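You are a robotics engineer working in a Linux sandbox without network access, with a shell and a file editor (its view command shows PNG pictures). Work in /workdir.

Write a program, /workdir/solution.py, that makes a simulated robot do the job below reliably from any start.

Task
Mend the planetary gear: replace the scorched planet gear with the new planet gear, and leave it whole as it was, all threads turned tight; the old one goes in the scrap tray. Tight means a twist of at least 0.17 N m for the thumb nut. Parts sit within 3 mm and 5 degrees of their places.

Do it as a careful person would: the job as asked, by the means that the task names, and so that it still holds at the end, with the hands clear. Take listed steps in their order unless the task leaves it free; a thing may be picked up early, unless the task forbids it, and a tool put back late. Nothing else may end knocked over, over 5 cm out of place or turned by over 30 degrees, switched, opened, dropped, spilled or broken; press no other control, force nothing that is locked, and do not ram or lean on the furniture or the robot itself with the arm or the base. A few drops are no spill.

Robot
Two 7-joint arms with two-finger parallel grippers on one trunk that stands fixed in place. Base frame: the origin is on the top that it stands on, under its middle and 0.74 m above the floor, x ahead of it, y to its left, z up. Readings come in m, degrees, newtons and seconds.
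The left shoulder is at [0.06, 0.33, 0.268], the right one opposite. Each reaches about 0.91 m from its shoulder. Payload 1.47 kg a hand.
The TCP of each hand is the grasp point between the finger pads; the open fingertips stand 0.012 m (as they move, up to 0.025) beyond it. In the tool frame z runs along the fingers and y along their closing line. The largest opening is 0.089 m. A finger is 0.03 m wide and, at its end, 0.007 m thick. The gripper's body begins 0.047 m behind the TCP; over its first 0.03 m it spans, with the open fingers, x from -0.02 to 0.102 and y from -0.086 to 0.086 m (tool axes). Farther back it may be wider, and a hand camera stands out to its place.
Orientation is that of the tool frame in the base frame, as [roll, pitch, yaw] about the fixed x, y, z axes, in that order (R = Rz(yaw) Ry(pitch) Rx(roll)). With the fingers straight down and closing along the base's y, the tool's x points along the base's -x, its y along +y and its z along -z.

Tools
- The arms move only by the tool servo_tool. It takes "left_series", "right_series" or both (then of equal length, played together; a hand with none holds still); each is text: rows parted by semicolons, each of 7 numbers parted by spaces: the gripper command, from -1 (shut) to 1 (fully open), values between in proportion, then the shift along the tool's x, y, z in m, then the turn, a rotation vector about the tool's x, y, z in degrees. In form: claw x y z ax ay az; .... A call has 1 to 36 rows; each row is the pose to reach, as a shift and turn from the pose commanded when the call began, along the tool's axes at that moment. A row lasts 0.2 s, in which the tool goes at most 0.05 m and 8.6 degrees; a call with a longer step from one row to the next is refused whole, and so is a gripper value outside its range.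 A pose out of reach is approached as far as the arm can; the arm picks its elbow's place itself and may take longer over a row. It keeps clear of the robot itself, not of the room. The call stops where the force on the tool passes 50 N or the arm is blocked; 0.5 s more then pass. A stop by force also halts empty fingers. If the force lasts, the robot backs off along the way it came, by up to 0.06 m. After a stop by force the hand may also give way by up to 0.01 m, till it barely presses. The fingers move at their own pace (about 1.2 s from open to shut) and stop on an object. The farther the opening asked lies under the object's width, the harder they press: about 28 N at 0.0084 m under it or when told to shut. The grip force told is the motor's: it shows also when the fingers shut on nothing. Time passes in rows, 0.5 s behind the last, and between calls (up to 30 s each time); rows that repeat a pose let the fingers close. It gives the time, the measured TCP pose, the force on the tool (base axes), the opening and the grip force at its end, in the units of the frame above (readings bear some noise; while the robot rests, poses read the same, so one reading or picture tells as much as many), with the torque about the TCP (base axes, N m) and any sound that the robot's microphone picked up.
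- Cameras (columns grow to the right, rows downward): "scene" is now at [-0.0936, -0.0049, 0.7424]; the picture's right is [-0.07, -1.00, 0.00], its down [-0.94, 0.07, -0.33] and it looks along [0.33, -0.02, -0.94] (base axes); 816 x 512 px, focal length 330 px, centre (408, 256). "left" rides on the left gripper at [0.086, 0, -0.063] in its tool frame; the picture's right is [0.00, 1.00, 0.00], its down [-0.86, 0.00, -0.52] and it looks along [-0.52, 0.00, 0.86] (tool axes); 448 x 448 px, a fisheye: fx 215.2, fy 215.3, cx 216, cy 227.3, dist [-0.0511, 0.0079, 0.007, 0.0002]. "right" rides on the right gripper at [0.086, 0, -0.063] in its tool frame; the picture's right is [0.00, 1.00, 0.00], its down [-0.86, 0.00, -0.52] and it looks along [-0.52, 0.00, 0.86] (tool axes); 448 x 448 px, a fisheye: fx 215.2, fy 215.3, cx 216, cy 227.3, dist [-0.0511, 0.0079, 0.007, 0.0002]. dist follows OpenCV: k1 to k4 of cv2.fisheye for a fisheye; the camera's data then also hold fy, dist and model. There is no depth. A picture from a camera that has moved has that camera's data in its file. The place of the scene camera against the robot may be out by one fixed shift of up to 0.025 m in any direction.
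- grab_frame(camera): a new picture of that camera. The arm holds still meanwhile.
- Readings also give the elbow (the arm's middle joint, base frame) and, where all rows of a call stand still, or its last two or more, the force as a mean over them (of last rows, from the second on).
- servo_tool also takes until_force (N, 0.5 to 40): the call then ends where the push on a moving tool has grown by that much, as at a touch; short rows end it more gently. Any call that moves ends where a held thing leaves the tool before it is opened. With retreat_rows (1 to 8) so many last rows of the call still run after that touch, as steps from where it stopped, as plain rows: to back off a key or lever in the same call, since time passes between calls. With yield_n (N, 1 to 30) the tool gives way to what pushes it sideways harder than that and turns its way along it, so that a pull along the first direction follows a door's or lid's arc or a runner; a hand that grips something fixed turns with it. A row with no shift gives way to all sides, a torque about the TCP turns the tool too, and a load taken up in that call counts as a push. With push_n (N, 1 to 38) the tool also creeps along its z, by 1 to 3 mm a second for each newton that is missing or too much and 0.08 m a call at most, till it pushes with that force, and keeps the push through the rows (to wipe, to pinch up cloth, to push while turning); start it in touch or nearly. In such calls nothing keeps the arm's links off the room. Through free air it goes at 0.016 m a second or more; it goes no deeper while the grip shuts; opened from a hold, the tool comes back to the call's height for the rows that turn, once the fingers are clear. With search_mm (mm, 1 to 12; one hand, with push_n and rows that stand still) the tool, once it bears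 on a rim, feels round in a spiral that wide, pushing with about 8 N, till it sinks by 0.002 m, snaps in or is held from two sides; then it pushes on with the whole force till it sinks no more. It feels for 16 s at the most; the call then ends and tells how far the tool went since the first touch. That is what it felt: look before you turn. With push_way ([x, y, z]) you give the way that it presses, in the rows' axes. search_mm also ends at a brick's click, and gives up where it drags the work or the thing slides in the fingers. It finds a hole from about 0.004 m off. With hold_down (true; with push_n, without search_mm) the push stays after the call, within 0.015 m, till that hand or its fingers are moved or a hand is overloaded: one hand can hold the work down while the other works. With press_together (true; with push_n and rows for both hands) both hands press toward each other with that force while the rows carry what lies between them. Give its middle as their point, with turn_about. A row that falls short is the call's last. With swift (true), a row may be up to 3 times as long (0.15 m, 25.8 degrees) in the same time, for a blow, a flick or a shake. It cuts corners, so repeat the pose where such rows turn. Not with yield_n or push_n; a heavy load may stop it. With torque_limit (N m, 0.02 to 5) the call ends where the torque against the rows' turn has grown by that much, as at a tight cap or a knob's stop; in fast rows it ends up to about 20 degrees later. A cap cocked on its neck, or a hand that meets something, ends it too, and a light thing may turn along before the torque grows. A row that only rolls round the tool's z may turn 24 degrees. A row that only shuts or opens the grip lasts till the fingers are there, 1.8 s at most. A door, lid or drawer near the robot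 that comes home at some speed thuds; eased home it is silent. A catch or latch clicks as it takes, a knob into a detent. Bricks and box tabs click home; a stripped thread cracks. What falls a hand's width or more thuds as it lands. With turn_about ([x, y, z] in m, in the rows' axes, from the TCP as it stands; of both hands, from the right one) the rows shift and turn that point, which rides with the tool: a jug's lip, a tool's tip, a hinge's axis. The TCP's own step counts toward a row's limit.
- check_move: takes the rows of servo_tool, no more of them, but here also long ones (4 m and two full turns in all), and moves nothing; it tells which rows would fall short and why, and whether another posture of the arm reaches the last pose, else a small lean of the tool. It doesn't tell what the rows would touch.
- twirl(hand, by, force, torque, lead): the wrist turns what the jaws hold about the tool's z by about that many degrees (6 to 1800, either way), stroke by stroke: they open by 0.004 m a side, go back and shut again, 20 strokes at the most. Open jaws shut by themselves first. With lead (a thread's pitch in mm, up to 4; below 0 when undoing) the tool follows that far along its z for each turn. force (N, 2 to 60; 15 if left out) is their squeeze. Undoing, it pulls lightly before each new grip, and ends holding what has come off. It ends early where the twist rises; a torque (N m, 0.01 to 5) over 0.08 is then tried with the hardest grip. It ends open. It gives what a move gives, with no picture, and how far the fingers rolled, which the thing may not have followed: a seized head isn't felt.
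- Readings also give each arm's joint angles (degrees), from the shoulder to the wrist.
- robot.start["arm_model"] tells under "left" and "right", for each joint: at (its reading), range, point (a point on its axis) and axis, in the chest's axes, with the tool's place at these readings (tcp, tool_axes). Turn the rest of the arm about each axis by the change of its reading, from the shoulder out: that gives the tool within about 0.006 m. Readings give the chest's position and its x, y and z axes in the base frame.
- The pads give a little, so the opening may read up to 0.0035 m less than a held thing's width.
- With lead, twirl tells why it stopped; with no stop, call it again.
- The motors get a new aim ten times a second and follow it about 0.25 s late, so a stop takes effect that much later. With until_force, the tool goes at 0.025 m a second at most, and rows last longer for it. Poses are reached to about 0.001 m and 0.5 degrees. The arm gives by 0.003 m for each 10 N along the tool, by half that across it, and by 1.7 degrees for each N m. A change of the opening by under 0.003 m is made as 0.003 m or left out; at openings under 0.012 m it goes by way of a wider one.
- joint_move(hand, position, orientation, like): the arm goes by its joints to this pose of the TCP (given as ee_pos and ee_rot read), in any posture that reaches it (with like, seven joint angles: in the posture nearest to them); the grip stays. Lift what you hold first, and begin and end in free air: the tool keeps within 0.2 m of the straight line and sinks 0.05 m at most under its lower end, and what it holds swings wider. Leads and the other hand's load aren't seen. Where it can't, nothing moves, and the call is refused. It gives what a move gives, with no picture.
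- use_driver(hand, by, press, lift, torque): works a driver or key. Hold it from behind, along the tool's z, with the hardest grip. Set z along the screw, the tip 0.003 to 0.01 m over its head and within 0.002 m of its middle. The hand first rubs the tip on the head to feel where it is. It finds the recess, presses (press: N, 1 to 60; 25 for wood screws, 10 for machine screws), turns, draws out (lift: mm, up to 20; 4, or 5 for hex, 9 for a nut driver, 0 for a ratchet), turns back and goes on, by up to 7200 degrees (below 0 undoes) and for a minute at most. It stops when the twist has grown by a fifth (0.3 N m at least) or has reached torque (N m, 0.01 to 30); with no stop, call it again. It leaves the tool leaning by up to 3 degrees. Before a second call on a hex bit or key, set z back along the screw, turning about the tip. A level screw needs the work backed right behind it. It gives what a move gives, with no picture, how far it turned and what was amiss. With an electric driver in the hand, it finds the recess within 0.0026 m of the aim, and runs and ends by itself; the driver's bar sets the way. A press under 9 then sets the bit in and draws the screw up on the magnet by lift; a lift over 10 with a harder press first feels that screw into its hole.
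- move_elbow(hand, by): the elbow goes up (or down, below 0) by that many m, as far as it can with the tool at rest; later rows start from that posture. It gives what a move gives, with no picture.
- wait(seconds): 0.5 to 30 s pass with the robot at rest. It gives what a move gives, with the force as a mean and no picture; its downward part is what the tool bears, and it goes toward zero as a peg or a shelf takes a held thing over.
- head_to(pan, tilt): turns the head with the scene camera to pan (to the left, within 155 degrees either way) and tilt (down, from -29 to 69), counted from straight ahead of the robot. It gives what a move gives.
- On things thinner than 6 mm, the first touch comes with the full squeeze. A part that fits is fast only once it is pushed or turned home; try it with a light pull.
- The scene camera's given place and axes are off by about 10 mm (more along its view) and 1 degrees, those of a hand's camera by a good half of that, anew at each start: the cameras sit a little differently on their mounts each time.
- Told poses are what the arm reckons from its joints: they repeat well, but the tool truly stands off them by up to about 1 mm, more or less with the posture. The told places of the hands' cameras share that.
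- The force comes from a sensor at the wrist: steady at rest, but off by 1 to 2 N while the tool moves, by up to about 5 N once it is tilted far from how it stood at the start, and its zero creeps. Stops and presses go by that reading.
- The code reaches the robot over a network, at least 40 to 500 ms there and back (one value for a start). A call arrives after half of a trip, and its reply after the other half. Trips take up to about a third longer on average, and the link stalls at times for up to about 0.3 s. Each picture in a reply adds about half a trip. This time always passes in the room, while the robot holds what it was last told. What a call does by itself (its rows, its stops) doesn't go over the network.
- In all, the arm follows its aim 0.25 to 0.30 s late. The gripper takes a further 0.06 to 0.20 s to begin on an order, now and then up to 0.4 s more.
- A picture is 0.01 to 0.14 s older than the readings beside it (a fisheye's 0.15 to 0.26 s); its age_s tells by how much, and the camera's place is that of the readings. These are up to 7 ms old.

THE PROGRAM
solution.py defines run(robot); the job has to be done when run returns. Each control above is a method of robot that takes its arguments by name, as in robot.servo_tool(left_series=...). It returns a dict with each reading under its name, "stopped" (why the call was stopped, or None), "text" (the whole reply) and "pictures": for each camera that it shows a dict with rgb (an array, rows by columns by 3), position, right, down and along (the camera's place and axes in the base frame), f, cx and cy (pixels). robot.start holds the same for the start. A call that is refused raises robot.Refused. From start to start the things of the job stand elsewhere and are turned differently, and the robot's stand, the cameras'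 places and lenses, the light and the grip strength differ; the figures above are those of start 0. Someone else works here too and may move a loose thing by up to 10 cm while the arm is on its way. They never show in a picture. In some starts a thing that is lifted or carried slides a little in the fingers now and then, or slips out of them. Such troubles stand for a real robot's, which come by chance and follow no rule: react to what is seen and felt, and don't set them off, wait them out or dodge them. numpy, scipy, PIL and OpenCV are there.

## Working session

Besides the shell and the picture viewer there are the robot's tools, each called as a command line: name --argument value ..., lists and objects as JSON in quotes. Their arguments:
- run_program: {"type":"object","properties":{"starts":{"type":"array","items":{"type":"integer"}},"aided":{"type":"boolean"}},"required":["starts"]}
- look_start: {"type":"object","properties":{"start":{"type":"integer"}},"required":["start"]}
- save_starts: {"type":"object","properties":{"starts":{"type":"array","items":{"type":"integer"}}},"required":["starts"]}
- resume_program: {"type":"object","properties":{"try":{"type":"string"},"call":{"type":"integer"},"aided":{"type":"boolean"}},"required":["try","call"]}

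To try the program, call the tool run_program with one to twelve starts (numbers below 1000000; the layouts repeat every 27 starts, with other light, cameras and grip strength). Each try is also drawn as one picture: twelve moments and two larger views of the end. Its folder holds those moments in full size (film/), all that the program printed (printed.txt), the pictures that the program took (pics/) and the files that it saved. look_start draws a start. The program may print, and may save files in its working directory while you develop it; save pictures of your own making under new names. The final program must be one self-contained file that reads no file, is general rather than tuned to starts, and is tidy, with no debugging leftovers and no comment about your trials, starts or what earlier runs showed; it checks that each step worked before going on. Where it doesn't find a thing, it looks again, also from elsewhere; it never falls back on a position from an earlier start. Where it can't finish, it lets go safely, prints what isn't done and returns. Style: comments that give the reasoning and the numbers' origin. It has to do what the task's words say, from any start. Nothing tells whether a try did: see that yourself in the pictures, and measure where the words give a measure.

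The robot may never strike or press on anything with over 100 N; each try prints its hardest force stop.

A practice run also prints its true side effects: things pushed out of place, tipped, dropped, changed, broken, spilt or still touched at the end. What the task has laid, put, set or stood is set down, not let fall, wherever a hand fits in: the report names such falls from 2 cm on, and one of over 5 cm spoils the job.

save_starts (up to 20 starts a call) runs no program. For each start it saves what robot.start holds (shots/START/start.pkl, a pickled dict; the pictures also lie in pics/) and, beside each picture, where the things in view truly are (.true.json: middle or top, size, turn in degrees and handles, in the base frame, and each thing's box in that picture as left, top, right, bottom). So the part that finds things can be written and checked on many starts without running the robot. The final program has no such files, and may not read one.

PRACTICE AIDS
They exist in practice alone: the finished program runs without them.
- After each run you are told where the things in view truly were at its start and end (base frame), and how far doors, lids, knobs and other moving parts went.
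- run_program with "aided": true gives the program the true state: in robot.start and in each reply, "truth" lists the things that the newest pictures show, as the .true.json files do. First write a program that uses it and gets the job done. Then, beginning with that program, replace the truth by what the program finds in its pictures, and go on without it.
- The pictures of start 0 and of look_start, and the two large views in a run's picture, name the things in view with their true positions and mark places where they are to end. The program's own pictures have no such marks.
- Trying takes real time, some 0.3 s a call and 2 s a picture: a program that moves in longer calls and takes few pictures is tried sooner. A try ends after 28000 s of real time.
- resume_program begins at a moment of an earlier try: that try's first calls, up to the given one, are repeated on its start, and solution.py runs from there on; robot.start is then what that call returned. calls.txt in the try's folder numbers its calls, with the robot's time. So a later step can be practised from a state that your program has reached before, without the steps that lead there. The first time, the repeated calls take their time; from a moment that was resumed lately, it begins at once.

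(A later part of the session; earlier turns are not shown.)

```bash
cd /workdir && cat src/a_head.py src/c_arm.py
```

```text
"""Replace the scorched planet of a planetary gear.

The hand wheel, the three thumb nuts and the carrier come off and are stood on the mat, the
scorched planet goes into the scrap tray, and the new planet and the rest go on in reverse order.
The fits leave about 0.5 mm of play while the hand camera sits up to 10 mm off its told place, so
the camera is first calibrated on the ring gear. Every loose part is looked for afresh before it
is gripped, and every fit is checked by the height at which the part comes to rest.

Lengths are in m and angles in degrees, in the base frame. The top of the bench is z = 0.
"""
import contextlib
import functools
import itertools
import math
from dataclasses import dataclass, field, replace

import cv2
import numpy as np
from scipy import ndimage
from scipy.optimize import least_squares
from scipy.spatial.transform import Rotation


@dataclass(frozen=True, eq=False)
class Kind:
    """The measures of one kind of part, as calibrated pictures and the fingers give them.

    Heights count from its foot.
    """
    name: str
    colour: str     # the mask of View.masks that shows it
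    height: float   # of its top face
    waist: float    # height of its widest outline
    radius: float   # of that outline
    bore: float     # radius of the hole in its top face, 0 where there is none
    width: float    # across the place where the fingers take it
    hang: float     # TCP height for the grip: the fingertips end 0.025 below, clear of what is wider
    opening: float  # of the fingers on their way down round it
    seat: float     # height of its foot in the assembled gear
    stack: tuple    # its round pieces: radius, bottom and top of each


WHEEL = Kind('hand wheel', 'red', 0.027, 0.022, 0.0195, 0, 0.039, 0.035, 0.055, 0.064,
             ((0.010, 0, 0.015), (0.0195, 0.015, 0.027)))
NUT = Kind('thumb nut', 'black', 0.022, 0.016, 0.0115, 0.0029, 0.0227, 0.0325, 0.032, 0.045,
           ((0.0063, 0, 0.010), (0.0114, 0.010, 0.022)))
CARRIER = Kind('carrier', 'steel', 0.020, 0.005, 0.055, 0.0062, 0.030, 0.033, 0.040, 0.039,
               ((0.015, 0.005, 0.020),))
NEW = Kind('new planet', 'white', 0.024, 0.011, 0.023, 0.0069, 0.0238, 0.0422, 0.034, 0.014,
           ((0.0235, 0, 0.012), (0.012, 0.012, 0.024)))
OLD = replace(NEW, name='scorched planet', colour='brown')

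# The gear has module 2.5 mm, with 18 teeth on sun and planets and so 54 on the ring.
# Its other measures, and the tray's, are read off calibrated pictures too.
TEETH, RING_TEETH = 18, 54
STUD_RADIUS = 0.045        # the pitch radii of sun and planet together
RING_PITCH_RADIUS = 0.0675
RING_RADIUS = 0.0792       # the outer edge of its blue top face, as pictures show it
RING_TOP = 0.030
TOOTH_TOP = 0.012          # above a planet's foot
ARM_HALF = 0.010           # half the width of a carrier's arm
PLATE_HALF, PLATE_TOP = 0.09, 0.013
STUD_TOP = 0.0535
SHAFT_TOP = 0.076
LEAD = 0.001               # M6, right-handed
TRAY_HALF = np.array([0.060, 0.0475])
TRAY_RIM, TRAY_FLOOR = 0.024, 0.004
LEAFLET_HALF, LEAFLET_TOP = 0.21, 0.265  # an A3 sheet across, on a stand
LEAFLET_SLOPE = 1.75       # it leans back by 30 degrees

TRAVEL = 0.125             # TCP height at which the fingertips clear the whole gear by 9 mm
UPRIGHTS = np.array([(0.06, -0.33), (0, 0), (0.06, 0.33)])  # right arm's base, camera mast, left arm's base
MIDDLE = (0.2, 0)          # in front of the mast, where nothing overhangs the bench
GIVE = 0.0003              # of the arm along the tool for each newton, by the robot's data
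SHUT, WIDE = 0.0, 0.089    # the fingers' range
# Steps for a pose, which is x, y, z, yaw, pitch and lean.
UP = np.array([0, 0, 1., 0, 0, 0])
TURN = np.array([0, 0, 0, 1., 0, 0])


class Trouble(Exception):
    """A step did not work out."""


class OutOfReach(Trouble):
    """The arm at work can't get there; the other one may."""


class Astray(Trouble):
    """The part is not where it should be: it has left the fingers, or fallen over."""


class Lost(Exception):
    """The part is not to be found; trying again is of no use."""


def wrap(angle, period=360):
    return (angle + period / 2) % period - period / 2


def unit(angle):
    angle = np.radians(angle)
    return np.stack([np.cos(angle), np.sin(angle)], -1)


def azimuth(vector):
    return math.degrees(math.atan2(vector[1], vector[0]))


def turned(xy, angle):
    c, s = unit(angle)
    return xy @ np.array([[c, s], [-s, c]])


def length(vector):
    return np.linalg.norm(vector, axis=-1)


def grid(centre, half, step):
    """The points of a square patch, as an array of rows by columns by 2."""
    ticks = np.arange(-round(half / step), round(half / step) + 1) * step
    return np.stack(np.meshgrid(centre[0] + ticks, centre[1] + ticks, indexing='ij'), -1)


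def pose(xy, z, yaw, pitch=0, lean=0):
    """A tool pose. With no pitch and lean the fingers point down; yaw is the camera's side."""
    return np.array([xy[0], xy[1], z, yaw, pitch, lean], float)


FINGERS_DOWN = np.diag([1., -1, -1])


def tool_axes(at):
    return FINGERS_DOWN @ Rotation.from_euler('ZYX', at[3:] * [-1, 1, 1], degrees=True).as_matrix()


# ---------------------------------------------------------------------------------- moving

def line(start, goal, step=0.04, turn=8.0):
    """Poses from start to goal, within the servo's 0.05 m and 8.6 degrees a row."""
    way = goal - start
    count = max(1, math.ceil(length(way[:3]) / step), math.ceil(length(way[3:]) / turn))
    return [start + way * k / count for k in range(1, count + 1)]


def apart(a, b):
    """Whether two poses differ by far more than the servo's own 1 mm and 0.5 degrees."""
    return length(a[:3] - b[:3]) > 0.005 or length(a[3:] - b[3:]) > 3


def through(stops, step=0.04):
    return [at for a, b in zip(stops, stops[1:]) if not np.allclose(a, b) for at in line(a, b, step)]


def roll(start, by):
    """Poses of a pure roll, which may go 24 degrees a row."""
    return line(start, start + TURN * by, turn=23.9)


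class Arm:
    """One arm. Rows count from the pose last commanded, so that pose is kept in `aim`."""

    def __init__(self, robot, hand):
        self.robot, self.hand = robot, hand
        self.side = 1 if hand == 'left' else -1
        self.base = UPRIGHTS[1 + self.side]
        self.reply = robot.start
        self.opening = WIDE
        self.mount, self.mat, self.centre = np.zeros(6), None, None
        self.aim, self.samples = self.pose(), 1
        self.lens = (robot.start['pictures'][hand]['position'] - self.aim[:3]) @ tool_axes(self.aim)

    def read(self, name):
        return np.array(self.reply[f'{self.hand}_{name}'], float)

    def pose(self):
        place = self.read('ee_pos')
        axes = Rotation.from_euler('xyz', self.read('ee_rot'), degrees=True).as_matrix()
        yaw, pitch, lean = Rotation.from_matrix(FINGERS_DOWN @ axes).as_euler('ZYX', degrees=True) * [-1, 1, 1]
        # The wrist joint tells in which full turn the yaw lies.
        about = azimuth(place[:2] - self.base) + self.side * self.read('joint angles')[6]
        return np.array([*place, about + wrap(yaw - about), pitch, lean])

    def series(self, rows):
        axes, texts, turn = tool_axes(self.aim), [], np.zeros(3)
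        for opening, at in rows:
            short = Rotation.from_matrix(axes.T @ tool_axes(at)).as_rotvec(degrees=True)
            # Past half a turn the shortest rotation flips over, which would read as a swing right round.
            turn = short * (1 - 360 / length(short)) if length(short - turn) > 180 else short
            numbers = (2 * opening / WIDE - 1, *((at[:3] - self.aim[:3]) @ axes), *turn)
            texts.append(' '.join(f'{n:.5f}' for n in numbers))
        return {f'{self.hand}_series': '; '.join(texts)}

    def play(self, rows, **options):
        """Run (opening, pose) rows; returns why they were stopped, if they were."""
        self.reply = self.robot.servo_tool(**self.series(rows), **options)
        self.opening, goal = rows[-1]
        stopped, at, force = self.reply['stopped'], self.pose(), self.read('ft_force')
        if 'push_n' in options:
            # A push leaves the aim below the tool by the arm's give.
            self.aim = goal + UP * (at[2] - GIVE * force[2] - goal[2])
        elif stopped and options:
            # A touch leaves the aim on the rows' line, as far along as the tool got.
            self.aim = np.where(abs(goal - self.aim) > 1e-5, at, goal)
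        elif stopped or apart(at, goal):
            self.aim, self.samples = at, 1
        else:
            self.aim = goal.copy()
            # Friction leaves each pose up to 0.6 mm off its aim, to either side, so the
            # unloaded poses' running mean is the best guess of what the servo is aiming at.
            if length(force) < 1.5:
                self.samples = min(self.samples + 1, 8)
                self.aim += (at - goal) / self.samples
        self.check_grip()
        return stopped

    def check_grip(self):
        """Fingers are only ever shut on a part, and the narrowest is 0.0227 wide."""
        if self.opening == SHUT and (self.read('finger_gap') < 0.016 or 'left the tool' in str(self.reply['stopped'])):
            raise Astray('the fingers are empty')

    def follow(self, path, opening=None):
        """Go through free air; a move may fall short without a word, so its end is checked."""
        opening = self.opening if opening is None else opening
        for first in range(0, len(path), 20):
            rows = [(opening, at) for at in path[first:first + 20]]
            if stopped := self.play(rows):
                raise Trouble(stopped)
            if apart(self.pose(), rows[-1][1]):
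                raise OutOfReach('the arm fell short of its aim')

    def go(self, goal, step=0.04, opening=None):
        self.follow(line(self.aim, goal, step), opening)

    def rise(self, z, step=0.04):
        self.go(self.aim + UP * (z - self.aim[2]), step)

    def lift(self, z):
        """Take the empty hand up to z. Under a shoulder it edges away from there, towards the open middle."""
        for _ in range(8):
            with contextlib.suppress(OutOfReach):
                return self.rise(max(z, self.aim[2]), 0.03)
            note('EDGE', self.aim)
            xy = self.aim[:2]
            aside = xy + 0.012 * (unit(azimuth(MIDDLE - xy)) + unit(azimuth(min(xy - UPRIGHTS, key=length))))
            self.play([(self.opening, pose(aside, *self.aim[2:]))], until_force=5)

    def fingers(self, opening):
        self.play([(opening, self.aim)])
        return float(self.read('finger_gap'))

    def touch(self, z, force, step=0.003):
        """Go straight down or up until `force` is against it, to z at most; returns the height reached."""
        path = line(self.aim, self.aim + UP * (z - self.aim[2]), step)
        if not self.play([(self.opening, at) for at in path], until_force=force) and apart(self.pose(), path[-1]):
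            raise OutOfReach('the arm fell short of its aim')
        return self.pose()[2]

    def lower(self, z):
        """Go straight down through what should be free air, ready to stop at a touch."""
        if self.aim[2] > z and self.touch(z, 5, 0.005) > z + 0.002:
            raise Trouble('the hand met something on its way down')

    def holds_fast(self):
        """Try what is in the fingers with a light pull. The pads take up some 3 mm before it is felt."""
        aim = self.aim.copy()
        for lift in (0.002, 0.0035, 0.005, 0.0065, 0.008):
            self.play([(SHUT, aim + UP * lift)] * 3)
            if self.read('ft_force')[2] < -4.5:
                note('fast at', lift, self.read('ft_force')[2])
                self.play([(SHUT, aim)])
                return True
        return False

    def settle(self, goal):
        """Come down onto goal to 0.25 mm. Friction swallows small moves, but its error repeats."""
        aim = goal.copy()
        for _ in range(4):
            self.follow(line(self.aim, aim + UP * 0.008, 0.02) + line(aim + UP * 0.008, aim, 0.004) + [aim])
            miss = goal[:2] - self.pose()[:2]
            if length(miss) < 0.00025:
                break
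            aim = self.aim.copy()
            aim[:2] += 0.8 * miss

    def verdict(self, path, opening):
        rows = [(opening, at) for at in path[::-(len(path) // 36 + 1)][::-1]]
        return self.robot.check_move(**self.series(rows))['text']

    def can(self, path):
        return 'every row is in reach' in self.verdict(path, self.opening)

    def route(self, goal, opening, floor, step):
        """A way that keeps above floor(poses) and ends over goal, from where goal can be reached.

        Near the robot's own body the tool may have to turn last, first, or up over the gear.
        Rather than climb over the leaflet's corner, it bends its way towards the robot.
        """
        start, hub, ways = self.aim, [*self.centre, TRAVEL], []
        for via in ([], [np.r_[goal[:3], start[3:]]], [np.r_[start[:3], goal[3:]]],
                    [np.r_[hub, start[3:]], np.r_[hub, goal[3:]]], [(start + goal) / 2 - [0.06, 0, 0, 0, 0, 0]]):
            across = np.array([start, *through([start, *via, goal], step)])
            across[:, 2] = np.maximum(across[:, 2], ndimage.maximum_filter1d(floor(across), 3))
            ways.append(across)
        for across in sorted(ways, key=lambda across: round(max(across[:, 2].max(), TRAVEL + 0.02), 2)):
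            path = through([start, *across])
            verdict = self.verdict(path + line(across[-1], goal), opening)
            if 'every row is in reach' in verdict:
                return path
            if 'no clear posture' in verdict:
                break
        return None

    def yaws(self, xy, step=22.5):
        """The yaws that the wrist allows there: 165 degrees to either side of the arm's heading."""
        heading = azimuth(xy[:2] - self.base)
        return [yaw for yaw in np.arange(-270, 271, step) if abs(yaw - heading) < 161]

    def swing(self, goal):
        """Go by the joints, high above the bench, into the plain elbow-up posture."""
        heading = azimuth(goal[:2] - self.base)
        # The robot's search for a way is a matter of chance, so a refusal is not final.
        for _ in range(4):
            with contextlib.suppress(self.robot.Refused):
                self.reply = self.robot.joint_move(
                    hand=self.hand, position=goal[:3].tolist(), orientation=[180, 0, float(wrap(goal[3]))],
                    like=[-self.side * heading, -25, 0, 115, 0, 80, self.side * (goal[3] - heading)])
                if length(self.pose()[:3] - goal[:3]) < 0.01:
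                    self.aim, self.samples = goal.copy(), 4
                    return
        self.aim = self.pose()
        raise Trouble(f'the {self.hand} arm did not swing round')

    def tangled(self):
        """An awkward reach lets the elbow sink from its usual 0.5, or flips the wrist; joints then meet their ends."""
        twist, bend = self.read('joint angles')[4:6]
        return self.read('elbow')[2] < 0.4 or abs(twist) > 90 or bend < 0

    def lift_clear(self):
        """Joint moves may sink by 0.05 m, and even then the fingers must pass over the leaflet."""
        if self.aim[2] < LEAFLET_TOP + 0.085:
            self.lift(LEAFLET_TOP + 0.105)

    def stand_by(self):
        """Out to the arm's own side, clear of the bench and of the scene camera's view."""
        self.lift_clear()
        self.swing(pose(self.base + 0.58 * unit(75 * self.side), 0.38, -75 * self.side))

    def look(self):
        """A picture at rest: it is up to 0.26 s old, and the arm creeps for 0.5 s after a move."""
        self.reply = self.robot.wait(seconds=0.6)
        self.check_grip()
        at, half = self.pose(), self.read('finger_gap') / 2
        picture = self.robot.grab_frame(camera=self.hand)['pictures'][self.hand]
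        # The told camera place and the told tool pose disagree by 1 mm; it is the tool that is moved.
        view = View(dict(picture, position=at[:3] + tool_axes(at) @ self.lens), self.mount, self.mat)
        for side in (-1, 1):
            finger = [(x, side * y, z) for x in (-0.02, 0.02) for z, spread in ((0.027, 0.012), (-0.04, 0.05))
                      for y in (half - 0.002, half + spread)]
            view.hide(at[:3] + np.array(finger) @ tool_axes(at).T)
        view.clear[310:] = False  # rows that the gripper's knuckles and body fill
        return view


class Bench:
    """Where the mat is free, on a grid of 4 mm, and where the gear, the tray and the leaflet stand."""
    STEP = 0.004

    def __init__(self, centre, tray, views, scene, shift):
        self.centre, self.tray = centre, tray
        self.xy = grid(centre, 0.48, self.STEP)
        self.free = np.zeros(self.xy.shape[:2], bool)
        for view in views:
            self.add(view)
        # The gear's square plate is turned so that the least mat shows where it would be.
        squares = [abs(turned(self.xy - centre, -turn)).max(-1) - PLATE_HALF for turn in range(90)]
        turn = np.argmin([(0.008 - square[self.free]).clip(0).sum() for square in squares])
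        self.corners = centre + math.sqrt(2) * PLATE_HALF * unit(turn + np.arange(45, 360, 90))
        self.off_plate = squares[turn]
        self.add(scene, shift)
        self.leaflet = self.fit_leaflet()

    def fit_leaflet(self):
        """The heights of the leaflet's stand: a wedge with sheer ends, and open ground before and beside its foot."""
        def across(xy, turn):
            return xy @ unit(turn), abs(xy @ unit(turn + 90)) - LEAFLET_HALF

        ground, patch = self.free | (self.off_plate < self.STEP), grid((0, 0), 0.26, self.STEP)
        # The front and the two ends score 1 each, so any other corner of the mat stays at 2.
        best, heights = 2.1, np.zeros(ground.shape)
        for turn in range(0, 360, 3):
            depth, aside = across(patch, turn)
            front, under = (aside < 0) & (abs(depth + 0.01) < 0.01), (aside < 0) & (abs(depth - 0.05) < 0.05)
            ends = (abs(aside - 0.025) < 0.025) & (abs(depth - 0.015) < 0.015)
            score = correlate(ground, front / front.sum() + 2 * ends / ends.sum() - 12 * under / under.sum())
            if score.max() > best:
                best = score.max()
                depth, aside = across(self.xy - self.xy.reshape(-1, 2)[score.argmax()], turn)
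                # The fit is good to some 5 mm at the foot and 20 mm at the ends; the stand is 0.2 deep.
                heights = (LEAFLET_SLOPE * (depth + 0.005)).clip(0, LEAFLET_TOP) * (aside < 0.02) * (depth < 0.22)
        note('margin', 'leaflet', best)
        return heights

    def add(self, view, shift=0.0):
        """Things can hide mat from a camera but never feign it, so mat seen once is free."""
        self.free |= ndimage.binary_opening(view.masks(self.xy + shift, 0)['mat'])

    def renew(self, view, near):
        """Take over what a fresh picture shows near the hand."""
        masks = view.masks(self.xy, 0)
        fresh = masks['seen'] & (length(self.xy - near) < 0.11)
        self.free[fresh] = ~ndimage.binary_opening(~masks['mat'])[fresh]

    def mark(self, xy, radius, free):
        self.free[(length(self.xy - xy) < radius) & (self.off_plate > 0)] = free

    def lookup(self, values, xy):
        cells = np.round((xy[..., :2] - self.xy[0, 0]) / self.STEP).astype(int).clip(0, len(values) - 1)
        return values[cells[..., 0], cells[..., 1]]

    def heights(self, posts=()):
        """How high things may stand, given (place, radius, top) posts for those that are known.

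        What is unknown may be a little higher than it is wide, so it rises by 1.4 for each 1 from its edge.
        """
        by_tray = (length(self.xy - self.tray) < length(TRAY_HALF) + 0.015) & (self.off_plate > 0)
        unknown = ~(self.free | by_tray | (self.off_plate < 0.015))
        height = np.where(self.free, 0, (1.4 * self.STEP * ndimage.distance_transform_edt(unknown)).clip(PLATE_TOP))
        height[by_tray & ~self.free] = TRAY_RIM
        for place, radius, top in [(self.centre, RING_RADIUS, RING_TOP), *posts]:
            height[(length(self.xy - place) < radius) & (height < top)] = top
        return np.maximum(height, self.leaflet)

    def clashes(self, poses, points, heights):
        """For each pose, how deep the tool's points would lie in things at the most."""
        points = np.array([at[:3] + points @ tool_axes(at).T for at in poses])
        there = self.lookup(heights, points)
        return np.where(there > 0, there - points[..., 2], -1).max(1)


def fingertip(opening):
    """How far the tips stand beyond the TCP: they swing on an arc, from 0.025 nearly shut to 0.012 wide open."""
    return 0.025 - 0.013 * ((opening - 0.008) / (WIDE - 0.008)) ** 2


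def hand_points(opening):
    """The outside of the fingers and of the gripper's body, in the tool's frame."""
    tip = fingertip(opening)
    fingers = [(x, side * (opening / 2 + out), z) for x in (-0.015, 0, 0.015) for side in (-1, 1)
               for out, z in ((0.001, tip), (0.008, tip), (0.022, 0.01), (0.035, -0.005))]
    # The body's profile, from the wrist over its back and face to the camera's housing.
    profile = np.array([(-0.06, -0.25), (-0.055, -0.125), (-0.025, -0.065), (-0.025, -0.047), (0.11, -0.047),
                        (0.125, -0.095)])
    body = [(x, y, z) for a, b in zip(profile, profile[1:]) for y in np.linspace(-0.09, 0.09, 13)
            for x, z in np.linspace(a, b, 1 + math.ceil(length(b - a) / 0.015))]
    return np.array(fingers + body)
```

```bash
cd /workdir && cat src/b_vision.py
```

```text
# ---------------------------------------------------------------------------------- seeing

class View:
    """A picture that can be sampled at points of the room.

    mount corrects the told camera: a shift and a rotation vector, both in its own axes.
    mat is the mat's hue in this camera. Colours count from it, which cancels the colour cast.
    """

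    def __init__(self, picture, mount=np.zeros(6), mat=None):
        self.picture, self.mat = picture, mat
        self.rgb = picture['rgb'].astype(np.float32)
        self.told_place = np.array(picture['position'], float)
        self.told_axes = np.array([picture[k] for k in ('right', 'down', 'along')], float).T
        self.place, self.axes = self.mounted(mount)
        # A fisheye's corners are black.
        self.clear = ndimage.minimum_filter(cv2.blur(self.rgb.max(-1), (5, 5)), 5) > 7

    def mounted(self, mount):
        return (self.told_place + self.told_axes @ mount[:3],
                self.told_axes @ Rotation.from_rotvec(mount[3:6]).as_matrix())

    def rays(self, xy, z):
        """Directions to the points, in the camera's axes."""
        z = np.broadcast_to(z, xy.shape[:-1])[..., None]
        return (np.concatenate([xy, z], -1) - self.place) @ self.axes

    def pixels(self, xy, z):
        ray, picture = self.rays(xy, z), self.picture
        if picture.get('model') == 'fisheye':
            off = length(ray[..., :2]) + 1e-12
            angle = np.arctan2(off, ray[..., 2])
            scale = angle * np.polyval([*picture['dist'][::-1], 1], angle ** 2) / off
        else:
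            scale = 1 / np.maximum(ray[..., 2], 1e-3)
        focal = [picture['f'], picture.get('fy', picture['f'])]
        return (ray[..., :2] * scale[..., None] * focal + [picture['cx'], picture['cy']]).astype(np.float32)

    def cast(self, points, z):
        """Where the camera's rays through these points meet the level z."""
        rays = points - self.place
        return self.place[:2] + rays[..., :2] * (z - self.place[2]) / rays[..., 2:]

    def hide(self, points):
        """Count what lies behind the hull of these points as unseen."""
        hull = cv2.convexHull(self.pixels(points[:, :2], points[:, 2])).round().astype(np.int32)
        self.clear &= cv2.fillConvexPoly(np.ones(self.clear.shape, np.uint8), hull, 0) > 0

    def sample(self, xy, z):
        return cv2.remap(self.rgb, self.pixels(xy, z), None, cv2.INTER_CUBIC).clip(0)

    def sees(self, xy, z):
        return cv2.remap(self.clear.astype(np.uint8), self.pixels(xy, z), None, cv2.INTER_NEAREST) > 0

    def learn_mat(self, centre):
        """Take the commonest hue round the gear's base plate (0.09 to its sides) for the mat's."""
        xy = grid(centre, 0.19, 0.003)
        hues = hue(self.sample(xy, 0))[self.sees(xy, 0) & (length(xy - centre) > 0.12)]
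        guesses = hues[::len(hues) // 200 + 1]
        near = length(guesses[:, None] - hues) < 0.05
        self.mat = hues[near[near.sum(1).argmax()]].mean(0)

    def mat_level(self):
        """How bright the mat is over the whole picture."""
        rgb = cv2.resize(self.rgb, None, fx=0.25, fy=0.25, interpolation=cv2.INTER_AREA)
        mat = length(hue(rgb) - self.mat) < 0.12
        return np.median(rgb[..., 1][mat]) if mat.any() else rgb.mean()

    def masks(self, xy, z):
        """What the points of a patch look like.

        Counted from the green mat, whose own hue scatters by 0.04, anything grey lies at about
        (0.24, 0.15), the brown planet at (0.7, -0.25), and red at 0.7 or more with blue above 0.
        The black nuts are glossy, and may outshine the mat where they catch the light.
        """
        rgb, seen = cv2.GaussianBlur(self.sample(xy, z), (0, 0), 0.7), self.sees(xy, z)
        tint = hue(rgb) - self.mat
        red, blue = tint[..., 0], tint[..., 1]
        mat = seen & (length(tint) < 0.12)
        light = rgb[..., 1] / (np.median(rgb[..., 1][mat]) if mat.mean() > 0.1 else self.mat_level())
        grey = ~mat & (length(tint - [0.24, 0.15]) < 0.22)
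        return {'seen': seen, 'mat': mat, 'steel': grey & (light > 0.7), 'white': grey & (light > 0.95),
                'black': grey & (light < 1.4), 'shade': light < 0.6,
                'red': (red > 0.55) & (blue > 0),
                'brown': (red > 0.45) & (red < 1.1) & (blue < 0) & (blue > -0.7)}


def hue(rgb):
    """Red and blue against green, as logarithms; the 8 grey levels tame the grain of dark places."""
    level = np.log(rgb + 8)
    return level[..., [0, 2]] - level[..., [1]]


def blueness(rgb):
    return rgb[..., 2] - rgb[..., 0]


def redness(rgb):
    return rgb[..., 0] - rgb[..., 1]


def darkness(rgb):
    return -rgb.mean(-1)


def stencil(outline, band):
    """A kernel that gives the mean inside an outline less the mean in a band round it.

    outline holds each point's distance from it, below 0 inside.
    """
    inside, round_it = outline < 0, (outline > band[0]) & (outline < band[1])
    return inside / inside.sum() - round_it / round_it.sum()


def correlate(image, kernel):
    return cv2.filter2D(image.astype(np.float32), -1, kernel.astype(np.float32), borderType=cv2.BORDER_CONSTANT)


def edge_points(view, centre, z, radius, slack, signal, angles):
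    """Where signal falls most steeply outward, along spokes; and how steeply."""
    step, margin = 0.0002, 10
    reach = round(slack / step) + margin
    radii = radius + np.arange(-reach, reach + 1) * step
    spokes = unit(angles)
    profile = signal(view.sample(centre + spokes[:, None] * radii[:, None], z))
    fall = -ndimage.gaussian_filter1d(profile, 2.5, axis=1, order=1)
    rows, peak = np.arange(len(spokes)), fall[:, margin:-margin].argmax(1) + margin
    before, top, after = (fall[rows, peak + k] for k in (-1, 0, 1))
    between = np.clip(0.5 * (after - before) / (2 * top - before - after + 1e-9), -1, 1)
    return centre + spokes * (radii[peak] + step * between)[:, None], top


def fit_circle(view, centre, z, radius, signal, angles=np.arange(0, 360, 6), any_size=True):
    """Centre, radius and scatter of a round edge that lies within 2 mm of the guess."""
    design = np.c_[unit(angles), np.full(len(angles), any_size)]
    for slack in (0.002, 0.0014, 0.001):
        points, steep = edge_points(view, centre, z, radius, slack, signal, angles)
        beyond, miss = length(points - centre) - radius, np.zeros(len(angles))
        for _ in range(5):
            weight = np.clip(steep / (np.median(steep) + 1e-9), 0.01, 1) / np.hypot(1, miss / 0.0003)
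            fit = np.linalg.lstsq(design * weight[:, None], beyond * weight, rcond=None)[0]
            miss = beyond - design @ fit
        centre, radius = centre + fit[:2], max(radius + fit[2], 0.002)
    return centre, radius, np.median(abs(miss))


def phase(values, angles, order):
    """Azimuth of one of `order` evenly spaced peaks, and their strength against the values' spread."""
    wave = np.mean((values - values.mean()) * np.exp(1j * order * np.radians(angles)))
    return np.degrees(np.angle(wave)) / order, abs(wave) / (values.std() + 1e-9)


def round_trip(view, centre, z, radii):
    """The azimuths at which a ring is in sight, and its colour there."""
    angles = np.arange(0, 360, 0.5)
    xy = centre + unit(angles)[:, None] * np.linspace(*radii, 6)[:, None]
    seen = view.sees(xy, z).all(1)
    return angles[seen], view.sample(xy, z).mean(1)[seen]


def find_ring(view, near, within):
    """Centre and apparent radius of the blue ring gear, or None."""
    step = 0.001 if within < 0.1 else 0.002
    xy = grid(near, within + 0.1, step)
    rgb = view.sample(xy, RING_TOP)
    blue = blueness(rgb) / (rgb.mean(-1) + 20)
    # The ring is bluer than the band round it by about half its brightness; half of that will do.
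    radii, best = length(grid((0, 0), 0.095, step)), (0.25, None)
    # An uncalibrated camera's height is out by up to 7 %, and the ring's size with it.
    for radius in RING_RADIUS + np.arange(-0.006, 0.007, 0.003):
        score = correlate(blue, stencil(np.where(radii < radius - 0.007, 1, radii - radius), (0.002, 0.008)))
        score[length(xy - near) > within] = 0
        if score.max() > best[0]:
            best = score.max(), (xy.reshape(-1, 2)[score.argmax()], radius)
    note('margin', 'ring', best[0], best[1] is not None)
    return best[1]


def fit_mount(pictures, near):
    """The hand camera's mount and the ring's centre, from pictures of the ring at varied poses."""
    fit = np.array([0, 0, 0, 0, 0, 0, *near, RING_RADIUS])
    angles = np.arange(0, 360, 2)
    for first in (True, False, False):
        sightings = []
        for picture in pictures:
            view = View(picture, fit[:6])
            ring = find_ring(view, near, 0.03) if first else (fit[6:8], fit[8])
            if ring is None:
                continue
            points, steep = edge_points(view, ring[0], RING_TOP, ring[1], 0.003 if first else 0.0015,
                                        blueness, angles)
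            # Where the ring's outer wall faces the camera, it would be taken for the top's edge.
            sheer = ((view.place[:2] - points) * unit(angles)).sum(1) < 0
            sightings.append((view, view.rays(points[sheer & (steep > 0.5 * np.percentile(steep, 70))], RING_TOP)))
        if len(sightings) < 5:
            raise Trouble('the hand camera does not see the ring gear')

        def misses(guess):
            parts = []
            for view, rays in sightings:
                place, axes = view.mounted(guess)
                rays = rays @ axes.T
                points = place[:2] + rays[:, :2] * (RING_TOP - place[2]) / rays[:, 2:]
                parts.append((length(points - guess[6:8]) - guess[8]) / 0.0003)
            # The told spread of the mount keeps the fit from wandering where pictures say little.
            return np.concatenate(parts + [guess[:3] / 0.003, guess[3:6] / 0.005,
                                           (guess[8:] - RING_RADIUS) / 0.00005])

        fit = least_squares(misses, fit, loss='soft_l1', x_scale='jac').x
    note('margin', 'mount', np.median(abs(misses(fit))), len(sightings))
    if np.median(abs(misses(fit))) > 1.5:
        raise Trouble('the pictures of the ring gear do not agree')
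    return fit[:6], fit[6:8]


def find_top(view, kind, near, foot, within=0.004):
    """The middle of a part's top face, to about 0.2 mm, or None if no such face is there."""
    z = foot + kind.height
    if kind.bore:
        step = 0.0004
        xy = grid(near, within + kind.bore + 0.004, step)
        kernel = stencil(length(grid((0, 0), kind.bore + 0.003, step)) - kind.bore, (0.0005, 0.003))
        score = correlate(-np.log(view.sample(xy, z).mean(-1) + 8), kernel)
        score[length(xy - near) > within] = 0
        note('margin', 'bore', score.max(), kind.name)
        if score.max() < 0.12:  # even a nut's bore is darker than its face by more than that share
            return None
        centre, radius, scatter = fit_circle(view, xy.reshape(-1, 2)[score.argmax()], z, kind.bore, darkness)
        note('margin', 'circle', 1000 * (radius - kind.bore), 1000 * scatter, kind.name)
        fits = -0.0006 < radius - kind.bore < 0.001 and scatter < 0.0003  # blur widens a dark spot
    else:
        # The wheel's outline is the top of its wall on the far side and the bottom on the near side,
        # save where the hub peeps out. It takes both, as the red tray may lie behind one of them.
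        sides = np.arange(-152, 153, 4)
        angles, z = azimuth(near - view.place[:2]) + sides, z - np.where(abs(sides) < 90, 0.0008, 0.0128)
        guesses = grid(near, within, 0.001).reshape(-1, 1, 2)
        inner, outer = (redness(view.sample(guesses + unit(angles) * (kind.radius + k), z)) for k in (-0.001, 0.001))
        best = (inner - outer).clip(0).mean(1).argmax()
        clear = (inner - outer)[best] > 12  # grey levels; the outline gives 25 to 75
        note('margin', 'rim', clear.mean())
        if clear.mean() < 0.3:
            return None
        centre, _, scatter = fit_circle(view, guesses[best, 0], z[clear, None], kind.radius, redness, angles[clear],
                                        any_size=False)
        note('margin', 'circle', 0, 1000 * scatter, kind.name)
        fits = scatter < 0.0008  # its flutes alone make up to half of that
    return centre if fits else None


def find_turn(view, kind, centre, foot):
    """Azimuth of a planet's tooth or of a carrier's arm; 0 for a round part; None if they lack."""
    if kind in (NEW, OLD):
        angles, rgb = round_trip(view, centre, foot + TOOTH_TOP, (0.0215, 0.024))
        # Three teeth must be in sight, and a pure wave would have a strength of 0.71.
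        turn, strength = phase(rgb[:, 0], angles, TEETH) if len(angles) > 120 else (0, 0)
        note('margin', 'teeth', float(strength), len(angles))
        return turn if strength > 0.25 else None
    if kind is not CARRIER:
        return 0.0
    # The carrier mirrors its surroundings, so its colour says little. But the colour jumps
    # across an arm's edge and not just inside it: three lines are traced, 2.4 mm apart.
    turns, z, lines = np.arange(0, 360, 0.5), foot + kind.waist, []
    for half in ARM_HALF + np.array([-0.0036, -0.0012, 0.0012]):
        side = np.c_[np.linspace(0.02, 0.044, 9), np.full(9, half)]
        line = np.r_[side, side * [1, -1], [STUD_RADIUS, 0] + half * unit(np.arange(-80, 81, 20))]
        lines.append(centre + np.array([turned(line, turn) for turn in turns]))
    inside, across = length(np.diff([np.log(view.sample(xy, z) + 8) for xy in lines], axis=0)).clip(0, 0.3) / 0.3
    seen = view.sees(lines[2], z).reshape(3, len(turns) // 3, -1)
    score = ((across - inside).reshape(seen.shape) * seen).sum((0, 2)) / (seen.sum((0, 2)) + 3)
    score = ndimage.gaussian_filter1d(score, 2, mode='wrap')
    note('margin', 'arms', float(score.max()))
    return turns[score.argmax()] if score.max() > 0.22 else None


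def outline(kind, xy, turn):
    """Distance from a part's widest outline, below 0 inside."""
    if kind is not CARRIER:
        return length(xy) - kind.radius
    arms = [turned(xy, -turn - 120 * k) for k in range(3)]
    return np.min([np.hypot(a[..., 0] - a[..., 0].clip(0, STUD_RADIUS), a[..., 1]) for a in arms], 0) - ARM_HALF


def find_shapes(view, kind, near, within, foot=0.0):
    """Places that show a part's colour in its outline, the likeliest first."""
    step = 0.002
    xy = grid(near, within + kind.radius + 0.03, step)
    masks = view.masks(xy, foot + kind.waist)
    patch = grid((0, 0), kind.radius + 0.02, step)
    # The band begins 5 mm out, as the part's wall and hub reach beyond the outline when seen aslant.
    score = np.max([correlate(masks[kind.colour] & masks['seen'], stencil(outline(kind, patch, turn), (0.005, 0.016)))
                    for turn in (range(0, 120, 8) if kind is CARRIER else [0])], 0)
    score = cv2.GaussianBlur(score, (0, 0), 1)
    # Mat all round tells a part from a picture of one in the leaflet.
    band = (length(patch) > kind.radius + 0.005) & (length(patch) < kind.radius + 0.02)
    on_mat = correlate(masks['mat'], band / band.sum())
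    # About half the outline must be filled; less of the carrier's, which mirrors the mat.
    peaks = ((score == ndimage.maximum_filter(score, 11)) & (score > (0.33 if kind is CARRIER else 0.45))
             & (on_mat > 0.3) & (length(xy - near) < within))
    note('margin', 'shape', kind.name, np.c_[score[peaks], on_mat[peaks]][np.argsort(-(score + on_mat)[peaks])][:2])
    return list(xy[peaks][np.argsort(-(score + on_mat)[peaks])])


def ring_share(view, colour, centre, z, radii):
    xy = centre + unit(np.arange(0, 360, 10))[:, None] * np.linspace(*radii, 4)[:, None]
    return view.masks(xy, z)[colour].mean()


def find_loose(view, kind, near, within, foot=0.0):
    """Middle and turn of each part of a kind that stands upright in view, the nearest first."""
    found = []
    for place in find_shapes(view, kind, near, within, foot):
        centre = find_top(view, kind, place, foot, 0.006)
        if centre is None:
            continue
        # A nut on its head shows a bore as well, but no wide face round it.
        if kind is NUT and ring_share(view, 'black', centre, foot + kind.height, (0.007, 0.01)) < 0.8:
            continue
        # A corner of the tray looks round as well, but has red on a quarter of its sides or more.
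        if kind is WHEEL and ring_share(view, 'red', centre, foot + kind.waist, (0.026, 0.034)) > 0.18:
            continue
        if (turn := find_turn(view, kind, centre, foot)) is not None:
            found.append((centre, turn))
    return sorted(found, key=lambda part: length(part[0] - near))


def drum(centres, radius, *levels):
    """Corners of the prism round the circles about these centres."""
    rim = radius * unit(np.arange(0, 360, 20 * len(centres)))
    return np.array([(*xy, z) for z in levels for centre in centres for xy in centre + rim])


@functools.lru_cache
def solid(kind):
    """The corners of a part's convex pieces, counted from its middle."""
    pieces = [drum([0], *piece) for piece in kind.stack]
    if kind is CARRIER:
        pieces += [drum([0, STUD_RADIUS * unit(angle)], ARM_HALF, 0, kind.waist) for angle in (0, 120, 240)]
    return np.array(pieces) - [0, 0, kind.height / 2]


def attitudes(kind, step):
    """The ways a part may lie. On the mat a nut rests on its foot, foot and head, side or head."""
    tilts = {NUT: (0, 64, 90, 180), CARRIER: range(0, 91, step)}.get(kind, range(0, 181, step))
    return [Rotation.from_euler('ZYZ', [way, tilt, spin - way], degrees=True).as_matrix() for tilt in tilts
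            for way in np.linspace(0, 360, 1 + int(360 / step * math.sin(math.radians(tilt))), endpoint=False)
            for spin in (range(0, 120, 15) if kind is CARRIER else [0])]


def match_solid(views, kind, near, reach, guesses, barred, on_mat=False, alone=False):
    """Score, middle and attitude of the best match of a part's outlines to its colour, and the share filled.

    alone asks for other colours round the outline, or a big patch of the colour would win. Without it
    the bore's dark mouth counts as well, as outlines say little about the tilt.
    """
    spacing, step = max(reach / 20, min(reach / 4, 0.002)), max(reach / 25, kind.radius / 20)
    rise = 0 if kind is NUT else min(reach, 0.038)
    spots = grid(near, reach, spacing)
    places = np.concatenate([np.dstack([spots, np.full(spots.shape[:2], z)])
                             for z in near[2] + np.arange(-rise, rise + spacing / 2, spacing)])
    xy, half = grid(near, kind.radius + 0.02 + 1.5 * reach, step), round((kind.radius + 0.016) / step)

    def shadow(view, pieces):
        image = np.zeros((2 * half + 1,) * 2, np.uint8)
        for piece in (view.cast(near + pieces, near[2]) - near[:2]) / step + half:
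            cv2.fillConvexPoly(image, cv2.convexHull((8 * piece[:, ::-1]).astype(np.int32)), 1, shift=3)
        return image

    sights = []
    for view in views:
        masks = view.masks(xy, near[2])
        # Low down, a nut's wall mirrors the mat and looks like any shadow, so shade counts neither way.
        # Nor does grey on the open mat, where it may be the white planet's bore or its shaded side.
        unsure = masks['shade'] & (kind is NUT) | masks['black'] & (kind is NEW and on_mat)
        colour = np.where(masks[kind.colour], 1., unsure - 1.) * masks['seen']
        cells = ((view.cast(places, near[2]) - xy[0, 0]) / step)[..., ::-1].astype(np.float32)
        sights.append((view, colour, np.log(view.sample(xy, near[2]).mean(-1) + 8), cells))
    pieces, off_limits, best = solid(kind), barred(places), (-np.inf, near, guesses[0], -1)
    # On the mat things come to rest as low as they can, so each mm of height costs 0.8 % of the outline.
    height = 8 * on_mat * places[..., 2] * len(views) * math.pi * (max(kind.stack)[0] / step) ** 2
    for axes in guesses:
        points, fill, bore, area = pieces @ axes.T, 0, 0, 0
        for view, colour, brightness, cells in sights:
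            shape = shadow(view, points)
            kernel, area = shape.astype(np.float32), area + shape.sum()
            if alone:
                band = ndimage.binary_dilation(shape, iterations=round(0.009 / step)) & ~ndimage.binary_dilation(shape)
                kernel -= band * (shape.sum() / band.sum())
            elif kind.bore:
                level = np.sign(axes[:, 2] @ (view.place - near)) * kind.height / 2
                mouth, face = (shadow(view, [drum([0], radius, level) @ axes.T])
                               for radius in (kind.bore, kind.bore + 0.0035))
                contrast = correlate(brightness, (face - mouth) / max((face - mouth).sum(), 1) - mouth / mouth.sum())
                bore += 6 * mouth.sum() * cv2.remap(contrast.clip(max=0.7), cells, None, cv2.INTER_LINEAR)
            fill += cv2.remap(correlate(colour, kernel), cells, None, cv2.INTER_LINEAR)
        score = np.where(off_limits | (places[..., 2] + points[..., 2].min() < -0.002), -np.inf, fill + bore - height)
        if score.max() > best[0]:
            best = score.max(), places.reshape(-1, 3)[score.argmax()], axes, fill.flat[score.argmax()] / area
    return best


def refine_lie(views, kind, rough, guesses, barred, on_mat):
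    """The best match near a rough one, in ever finer steps."""
    match = match_solid(views, kind, rough, 0.012, guesses, barred, on_mat)
    for step in (10, 5):
        tips = (0,) if kind is NUT else (-step, 0, step)
        guesses = [Rotation.from_rotvec(by, degrees=True).as_matrix() @ match[2]
                   for by in itertools.product(tips, tips, (-step, 0, step))]
        match = match_solid(views, kind, match[1], 0.004, guesses, barred, on_mat)
    return match


def find_lying(views, kind, near, barred, off_plate):
    """Middle and axes of a part that lies anyhow within 0.08 m, to 3 mm and 10 degrees, or None."""
    start, duds = np.r_[near, kind.height / 2 if kind is NUT else 0.048], []

    def ruled_out(places):
        return np.any([barred(places)] + [length(places[..., :2] - dud) < 0.025 for dud in duds], 0)

    for _ in range(3):
        _, rough, _, contrast = match_solid(views, kind, start, 0.08, attitudes(kind, 30), ruled_out, alone=True)
        if contrast < 0.5:
            break
        on_mat = off_plate(rough)
        # A part on its head is much like one on its foot, so both are worked out in full.
        ways_up = [[axes for axes in attitudes(kind, 20) if (axes[2, 2] > -0.1) == up] for up in (True, False)]
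        lies = [refine_lie(views, kind, rough, guesses, barred, on_mat) for guesses in ways_up if guesses]
        note('ratio', on_mat, lies[-1][0] / lies[0][0], lies[0][2][2, 2], lies[-1][2][2, 2])
        # Parts are carried upright and mostly land so, which settles a near tie.
        _, middle, axes, fill = lies[-1] if lies[-1][0] > 1.04 * lies[0][0] else lies[0]
        contrast = match_solid(views, kind, middle, 0.002, [axes], barred, alone=True)[3]
        note('lying', kind.name, middle, axes[:, 2], contrast, fill)
        # A perfect outline has a contrast of 2, and the corner of a big patch 0.75. The carrier mirrors the mat.
        # A planet down in the gear is shaded, which leaves it a fill of some 0.25.
        if contrast > (0.73 if kind is CARRIER else 0.9) and fill > (0.1 if kind is NEW else 0.3):
            return middle, axes
        duds.append(rough[:2])
    return None


def find_tray(view, near, within):
    """Middle and turn of the red tray, or None. What the hand or the old planet hides counts neither way."""
    step = 0.003
    xy = grid(near, within + 0.1, step)
    # Seen aslant, only the tray's own outline is red both at the rim's height and at the foot's.
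    rim, foot = view.masks(xy, TRAY_RIM), view.masks(xy, 0.002)
    seen = rim['seen'] & foot['seen'] & ~rim['brown'] & ~foot['brown']
    red = seen & rim['red'] & foot['red']
    patch, best = grid((0, 0), 0.095, step), (0.65, None)
    for turn in range(0, 180, 4):
        kernel = stencil((abs(turned(patch, -turn)) - TRAY_HALF).max(-1), (0.001, 0.014))
        inside, round_it = (correlate(red, part) / (correlate(seen, part) + 0.02)
                            for part in (kernel.clip(0), -kernel.clip(max=0)))
        score = (inside - round_it) * (correlate(seen, kernel.clip(0)) > 0.3) * (length(xy - near) < within)
        if score.max() > best[0]:
            best = score.max(), (xy.reshape(-1, 2)[score.argmax()], turn)
    note('margin', 'tray', best[0], best[1] is not None)
    return best[1]


def find_studs(views, centre):
    """Azimuths of the three studs, from the nuts on them; that of the scorched planet comes first."""
    angles = np.arange(0, 360, 1.0)
    # A nut's bore is a dark spot that stays on the studs' circle, at the nut's height, in every view.
    spot = 0
    for view in views:
        for radius, sign in ((0.0015, -1), (0.0055, 1)):
            points = centre + STUD_RADIUS * unit(angles)[:, None] + radius * unit(np.arange(0, 360, 30))
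            spot = spot + sign * np.log(view.sample(points, NUT.seat + NUT.height).mean(-1) + 8).mean(1)
    studs = spot.reshape(3, -1).sum(0).argmax() + np.array([0., 120, 240])
    offsets = [wrap(azimuth(top - centre) - stud) for view in views for stud in studs
               if (top := find_top(view, NUT, centre + STUD_RADIUS * unit(stud), NUT.seat, 0.002)) is not None]
    note('margin', 'offsets', len(offsets), len(views))
    if len(offsets) < len(views):
        raise Trouble('the thumb nuts are not to be seen')
    studs += np.median(offsets)
    brown = []
    for stud in studs:
        xy = grid(centre + STUD_RADIUS * unit(stud), 0.02, 0.001)
        brown.append(np.mean([view.masks(xy, OLD.seat + TOOTH_TOP)['brown'].mean() for view in views]))
    note('margin', 'brown', max(brown), np.median(brown))
    # Carrier and nut hide most of a planet, so a small share of brown has to do.
    if max(brown) < 0.08 or max(brown) < 2 * np.median(brown):
        raise Trouble('no planet looks scorched')
    return wrap(np.roll(studs, -np.argmax(brown)))


def meshing_turn(view, centre, stud):
    """Azimuth that a tooth of the planet on this stud must have to stand in a gap of the ring."""
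    angles, rgb = round_trip(view, centre, RING_TOP, (RING_PITCH_RADIUS - 0.0015, RING_PITCH_RADIUS + 0.0015))
    gap = phase(-blueness(rgb), angles, RING_TEETH)[0]
    return stud + (gap - stud) * RING_TEETH / TEETH
```

```bash
cd /workdir && ls runs | grep 042 && grep -n -i -E "tray|scorched|MISHAP" runs/042_start90/log.txt | head -30; ls runs/042_start90 runs/042_start90/film; cat dev/calls.py; cat dev/rec.py; cat src/z_dev.py
```

```text
042_start103
042_start80
042_start82
042_start84
042_start87
042_start88
042_start90
042_start91
042_start92
042_start93
3:  14s c7 p1 margin tray 0.9413 True @take_stock
140: 480s c226 p27 margin gap -0.3000 scorched planet @take_off
141: 481s c228 p28 margin bore 0.2293 scorched planet @take_off
142: 481s c228 p28 margin circle -0.7105 0.2942 scorched planet @take_off
143: 481s c228 p28 gripped scorched planet expected [0.0001 -0.0003] seen None above 0.0004
145: 489s c231 p28 MISHAP scorched planet Astray('the fingers are empty')
146: 494s c236 p29 margin tray 0.9311 True @in_tray
147: 494s c236 p29 in tray 1.1986
runs/042_start90:
calls.txt
film
film.png
log.txt
pics
printed.txt
record.pkl
solution.py

runs/042_start90/film:
00_0s.png
01_36s.png
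02_70s.png
03_109s.png
04_173s.png
05_250s.png
06_352s.png
07_489s.png
08_671s.png
09_787s.png
10_921s.png
11_1049s.png
import sys; sys.path.insert(0,'/workdir/dev')
from rec import *
rec=record(sys.argv[1]); h=None
for n in range(int(sys.argv[2]),min(int(sys.argv[3])+1,len(rec))):
    name,kw,r=rec[n]
    h='left' if 'left_series' in kw else 'right' if 'right_series' in kw else kw.get('hand',kw.get('camera',h))
    o={k:v for k,v in kw.items() if 'series' not in k and k not in('hand','camera','seconds','like','orientation')}
    if not isinstance(r,dict): print(n,name,o,r); continue
    if name=='check_move': print(n,'check',h,len(kw[h+'_series'].split(';')),r['text'][r['text'].find('('):][:130] if '(' in r['text'] else 'ok'); continue
    if name in('grab_frame',) or h not in('left','right'): continue
    print(n,name[:5],h[0],' '.join('%.4f'%v for v in r[h+'_ee_pos']),'rot %.0f %.0f %.0f'%tuple(r[h+'_ee_rot']),'F %.1f %.1f %.1f'%tuple(r[h+'_ft_force']),'gap',r[h+'_finger_gap'],r[h+'_finger_force'],o or '',str(r['stopped'] or '')[8:70])
import pickle,sys,glob,numpy as np,cv2
sys.path[:0]=['/workdir','/workdir/dev']
from v0 import save
np.set_printoptions(linewidth=200,suppress=True,precision=2)
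def record(d):
    out=[]; f=open(glob.glob(f'/workdir/runs/{d}')[0]+'/record.pkl','rb')
    while True:
        try: out.append(pickle.load(f))
        except EOFError: return out
def pictures(rec):
    """1-based list of (picture, last reading, truth, call number)"""
    out=[None]; last=rec[0][2]
    for n,(name,kw,r) in enumerate(rec):
        if isinstance(r,dict) and 'left_ee_pos' in r: last=r
        if name=='grab_frame': out.append((r['pictures'][kw['camera']],last,r.get('truth'),n,kw['camera']))
    return out


# ======== development recorder (not part of the final program)
import pickle, traceback
_LOG = open('log.txt', 'w', buffering=1)
_STATE = {'t': 0, 'n': 0, 'pic': 0}


def _fmt(v):
    if isinstance(v, np.ndarray):
        return '[' + ' '.join('%.4f' % x if abs(x) < 0.5 else '%.2f' % x if abs(x) < 1 else '%.1f' % x for x in v.ravel()) + ']'
    if isinstance(v, (np.floating, float)):
        return '%.4f' % v
    if isinstance(v, (tuple, list)):
        return '(' + ', '.join(_fmt(x) for x in v) + ')'
    return str(v)[:160]


def note(*a):
    if a[0] == 'margin':
        import sys
        f, who = sys._getframe(1), []
        while f and len(who) < 6: who.append(f.f_code.co_name); f = f.f_back
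        a += ('@' + next((w for w in who if w in ('stand_over', 'park', 'hover', 'pick_up', 'take_off', 'sits', 'find_studs', 'search', 'take_stock', 'fit_carrier', 'fit_planet', 'lie_in', 'in_tray', 'scrap', 'retrieve', 'calibrate')), who[1]),)
    print('%4.0fs c%d p%d' % (_STATE['t'], _STATE['n'], _STATE['pic']), *map(_fmt, a), file=_LOG)


class _Recorder:
    def __init__(self, robot):
        self._robot, self.start, self.Refused = robot, robot.start, robot.Refused
        self._file = open('record.pkl', 'wb')
        pickle.dump(('start', {}, dict(robot.start)), self._file)

    def __getattr__(self, name):
        def call(**kw):
            _STATE['n'] += 1
            try:
                r = getattr(self._robot, name)(**kw)
            except self._robot.Refused as e:
                note('REFUSED', name, str(e))
                pickle.dump((name, kw, str(e)), self._file)
                raise
            _STATE['t'] = r.get('t', _STATE['t'])
            _STATE['pic'] += name == 'grab_frame'
            pickle.dump((name, kw, dict(r)), self._file)
            self._file.flush()
            st = r.get('stopped')
            if st and 'until_force' not in kw:
                note('STOPPED', name, st)
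            sound = [l for l in r['text'].split('\n') if 'sound' in l.lower() or 'hear' in l.lower()]
            if sound:
                note('SOUND', sound)
            return r
        return call


_run = run


def run(robot):
    try:
        _run(_Recorder(robot))
        note('END')
    except Exception as e:
        note('CRASH', repr(e))
        traceback.print_exc(file=_LOG)
        print('CRASH', repr(e)[:200])
```

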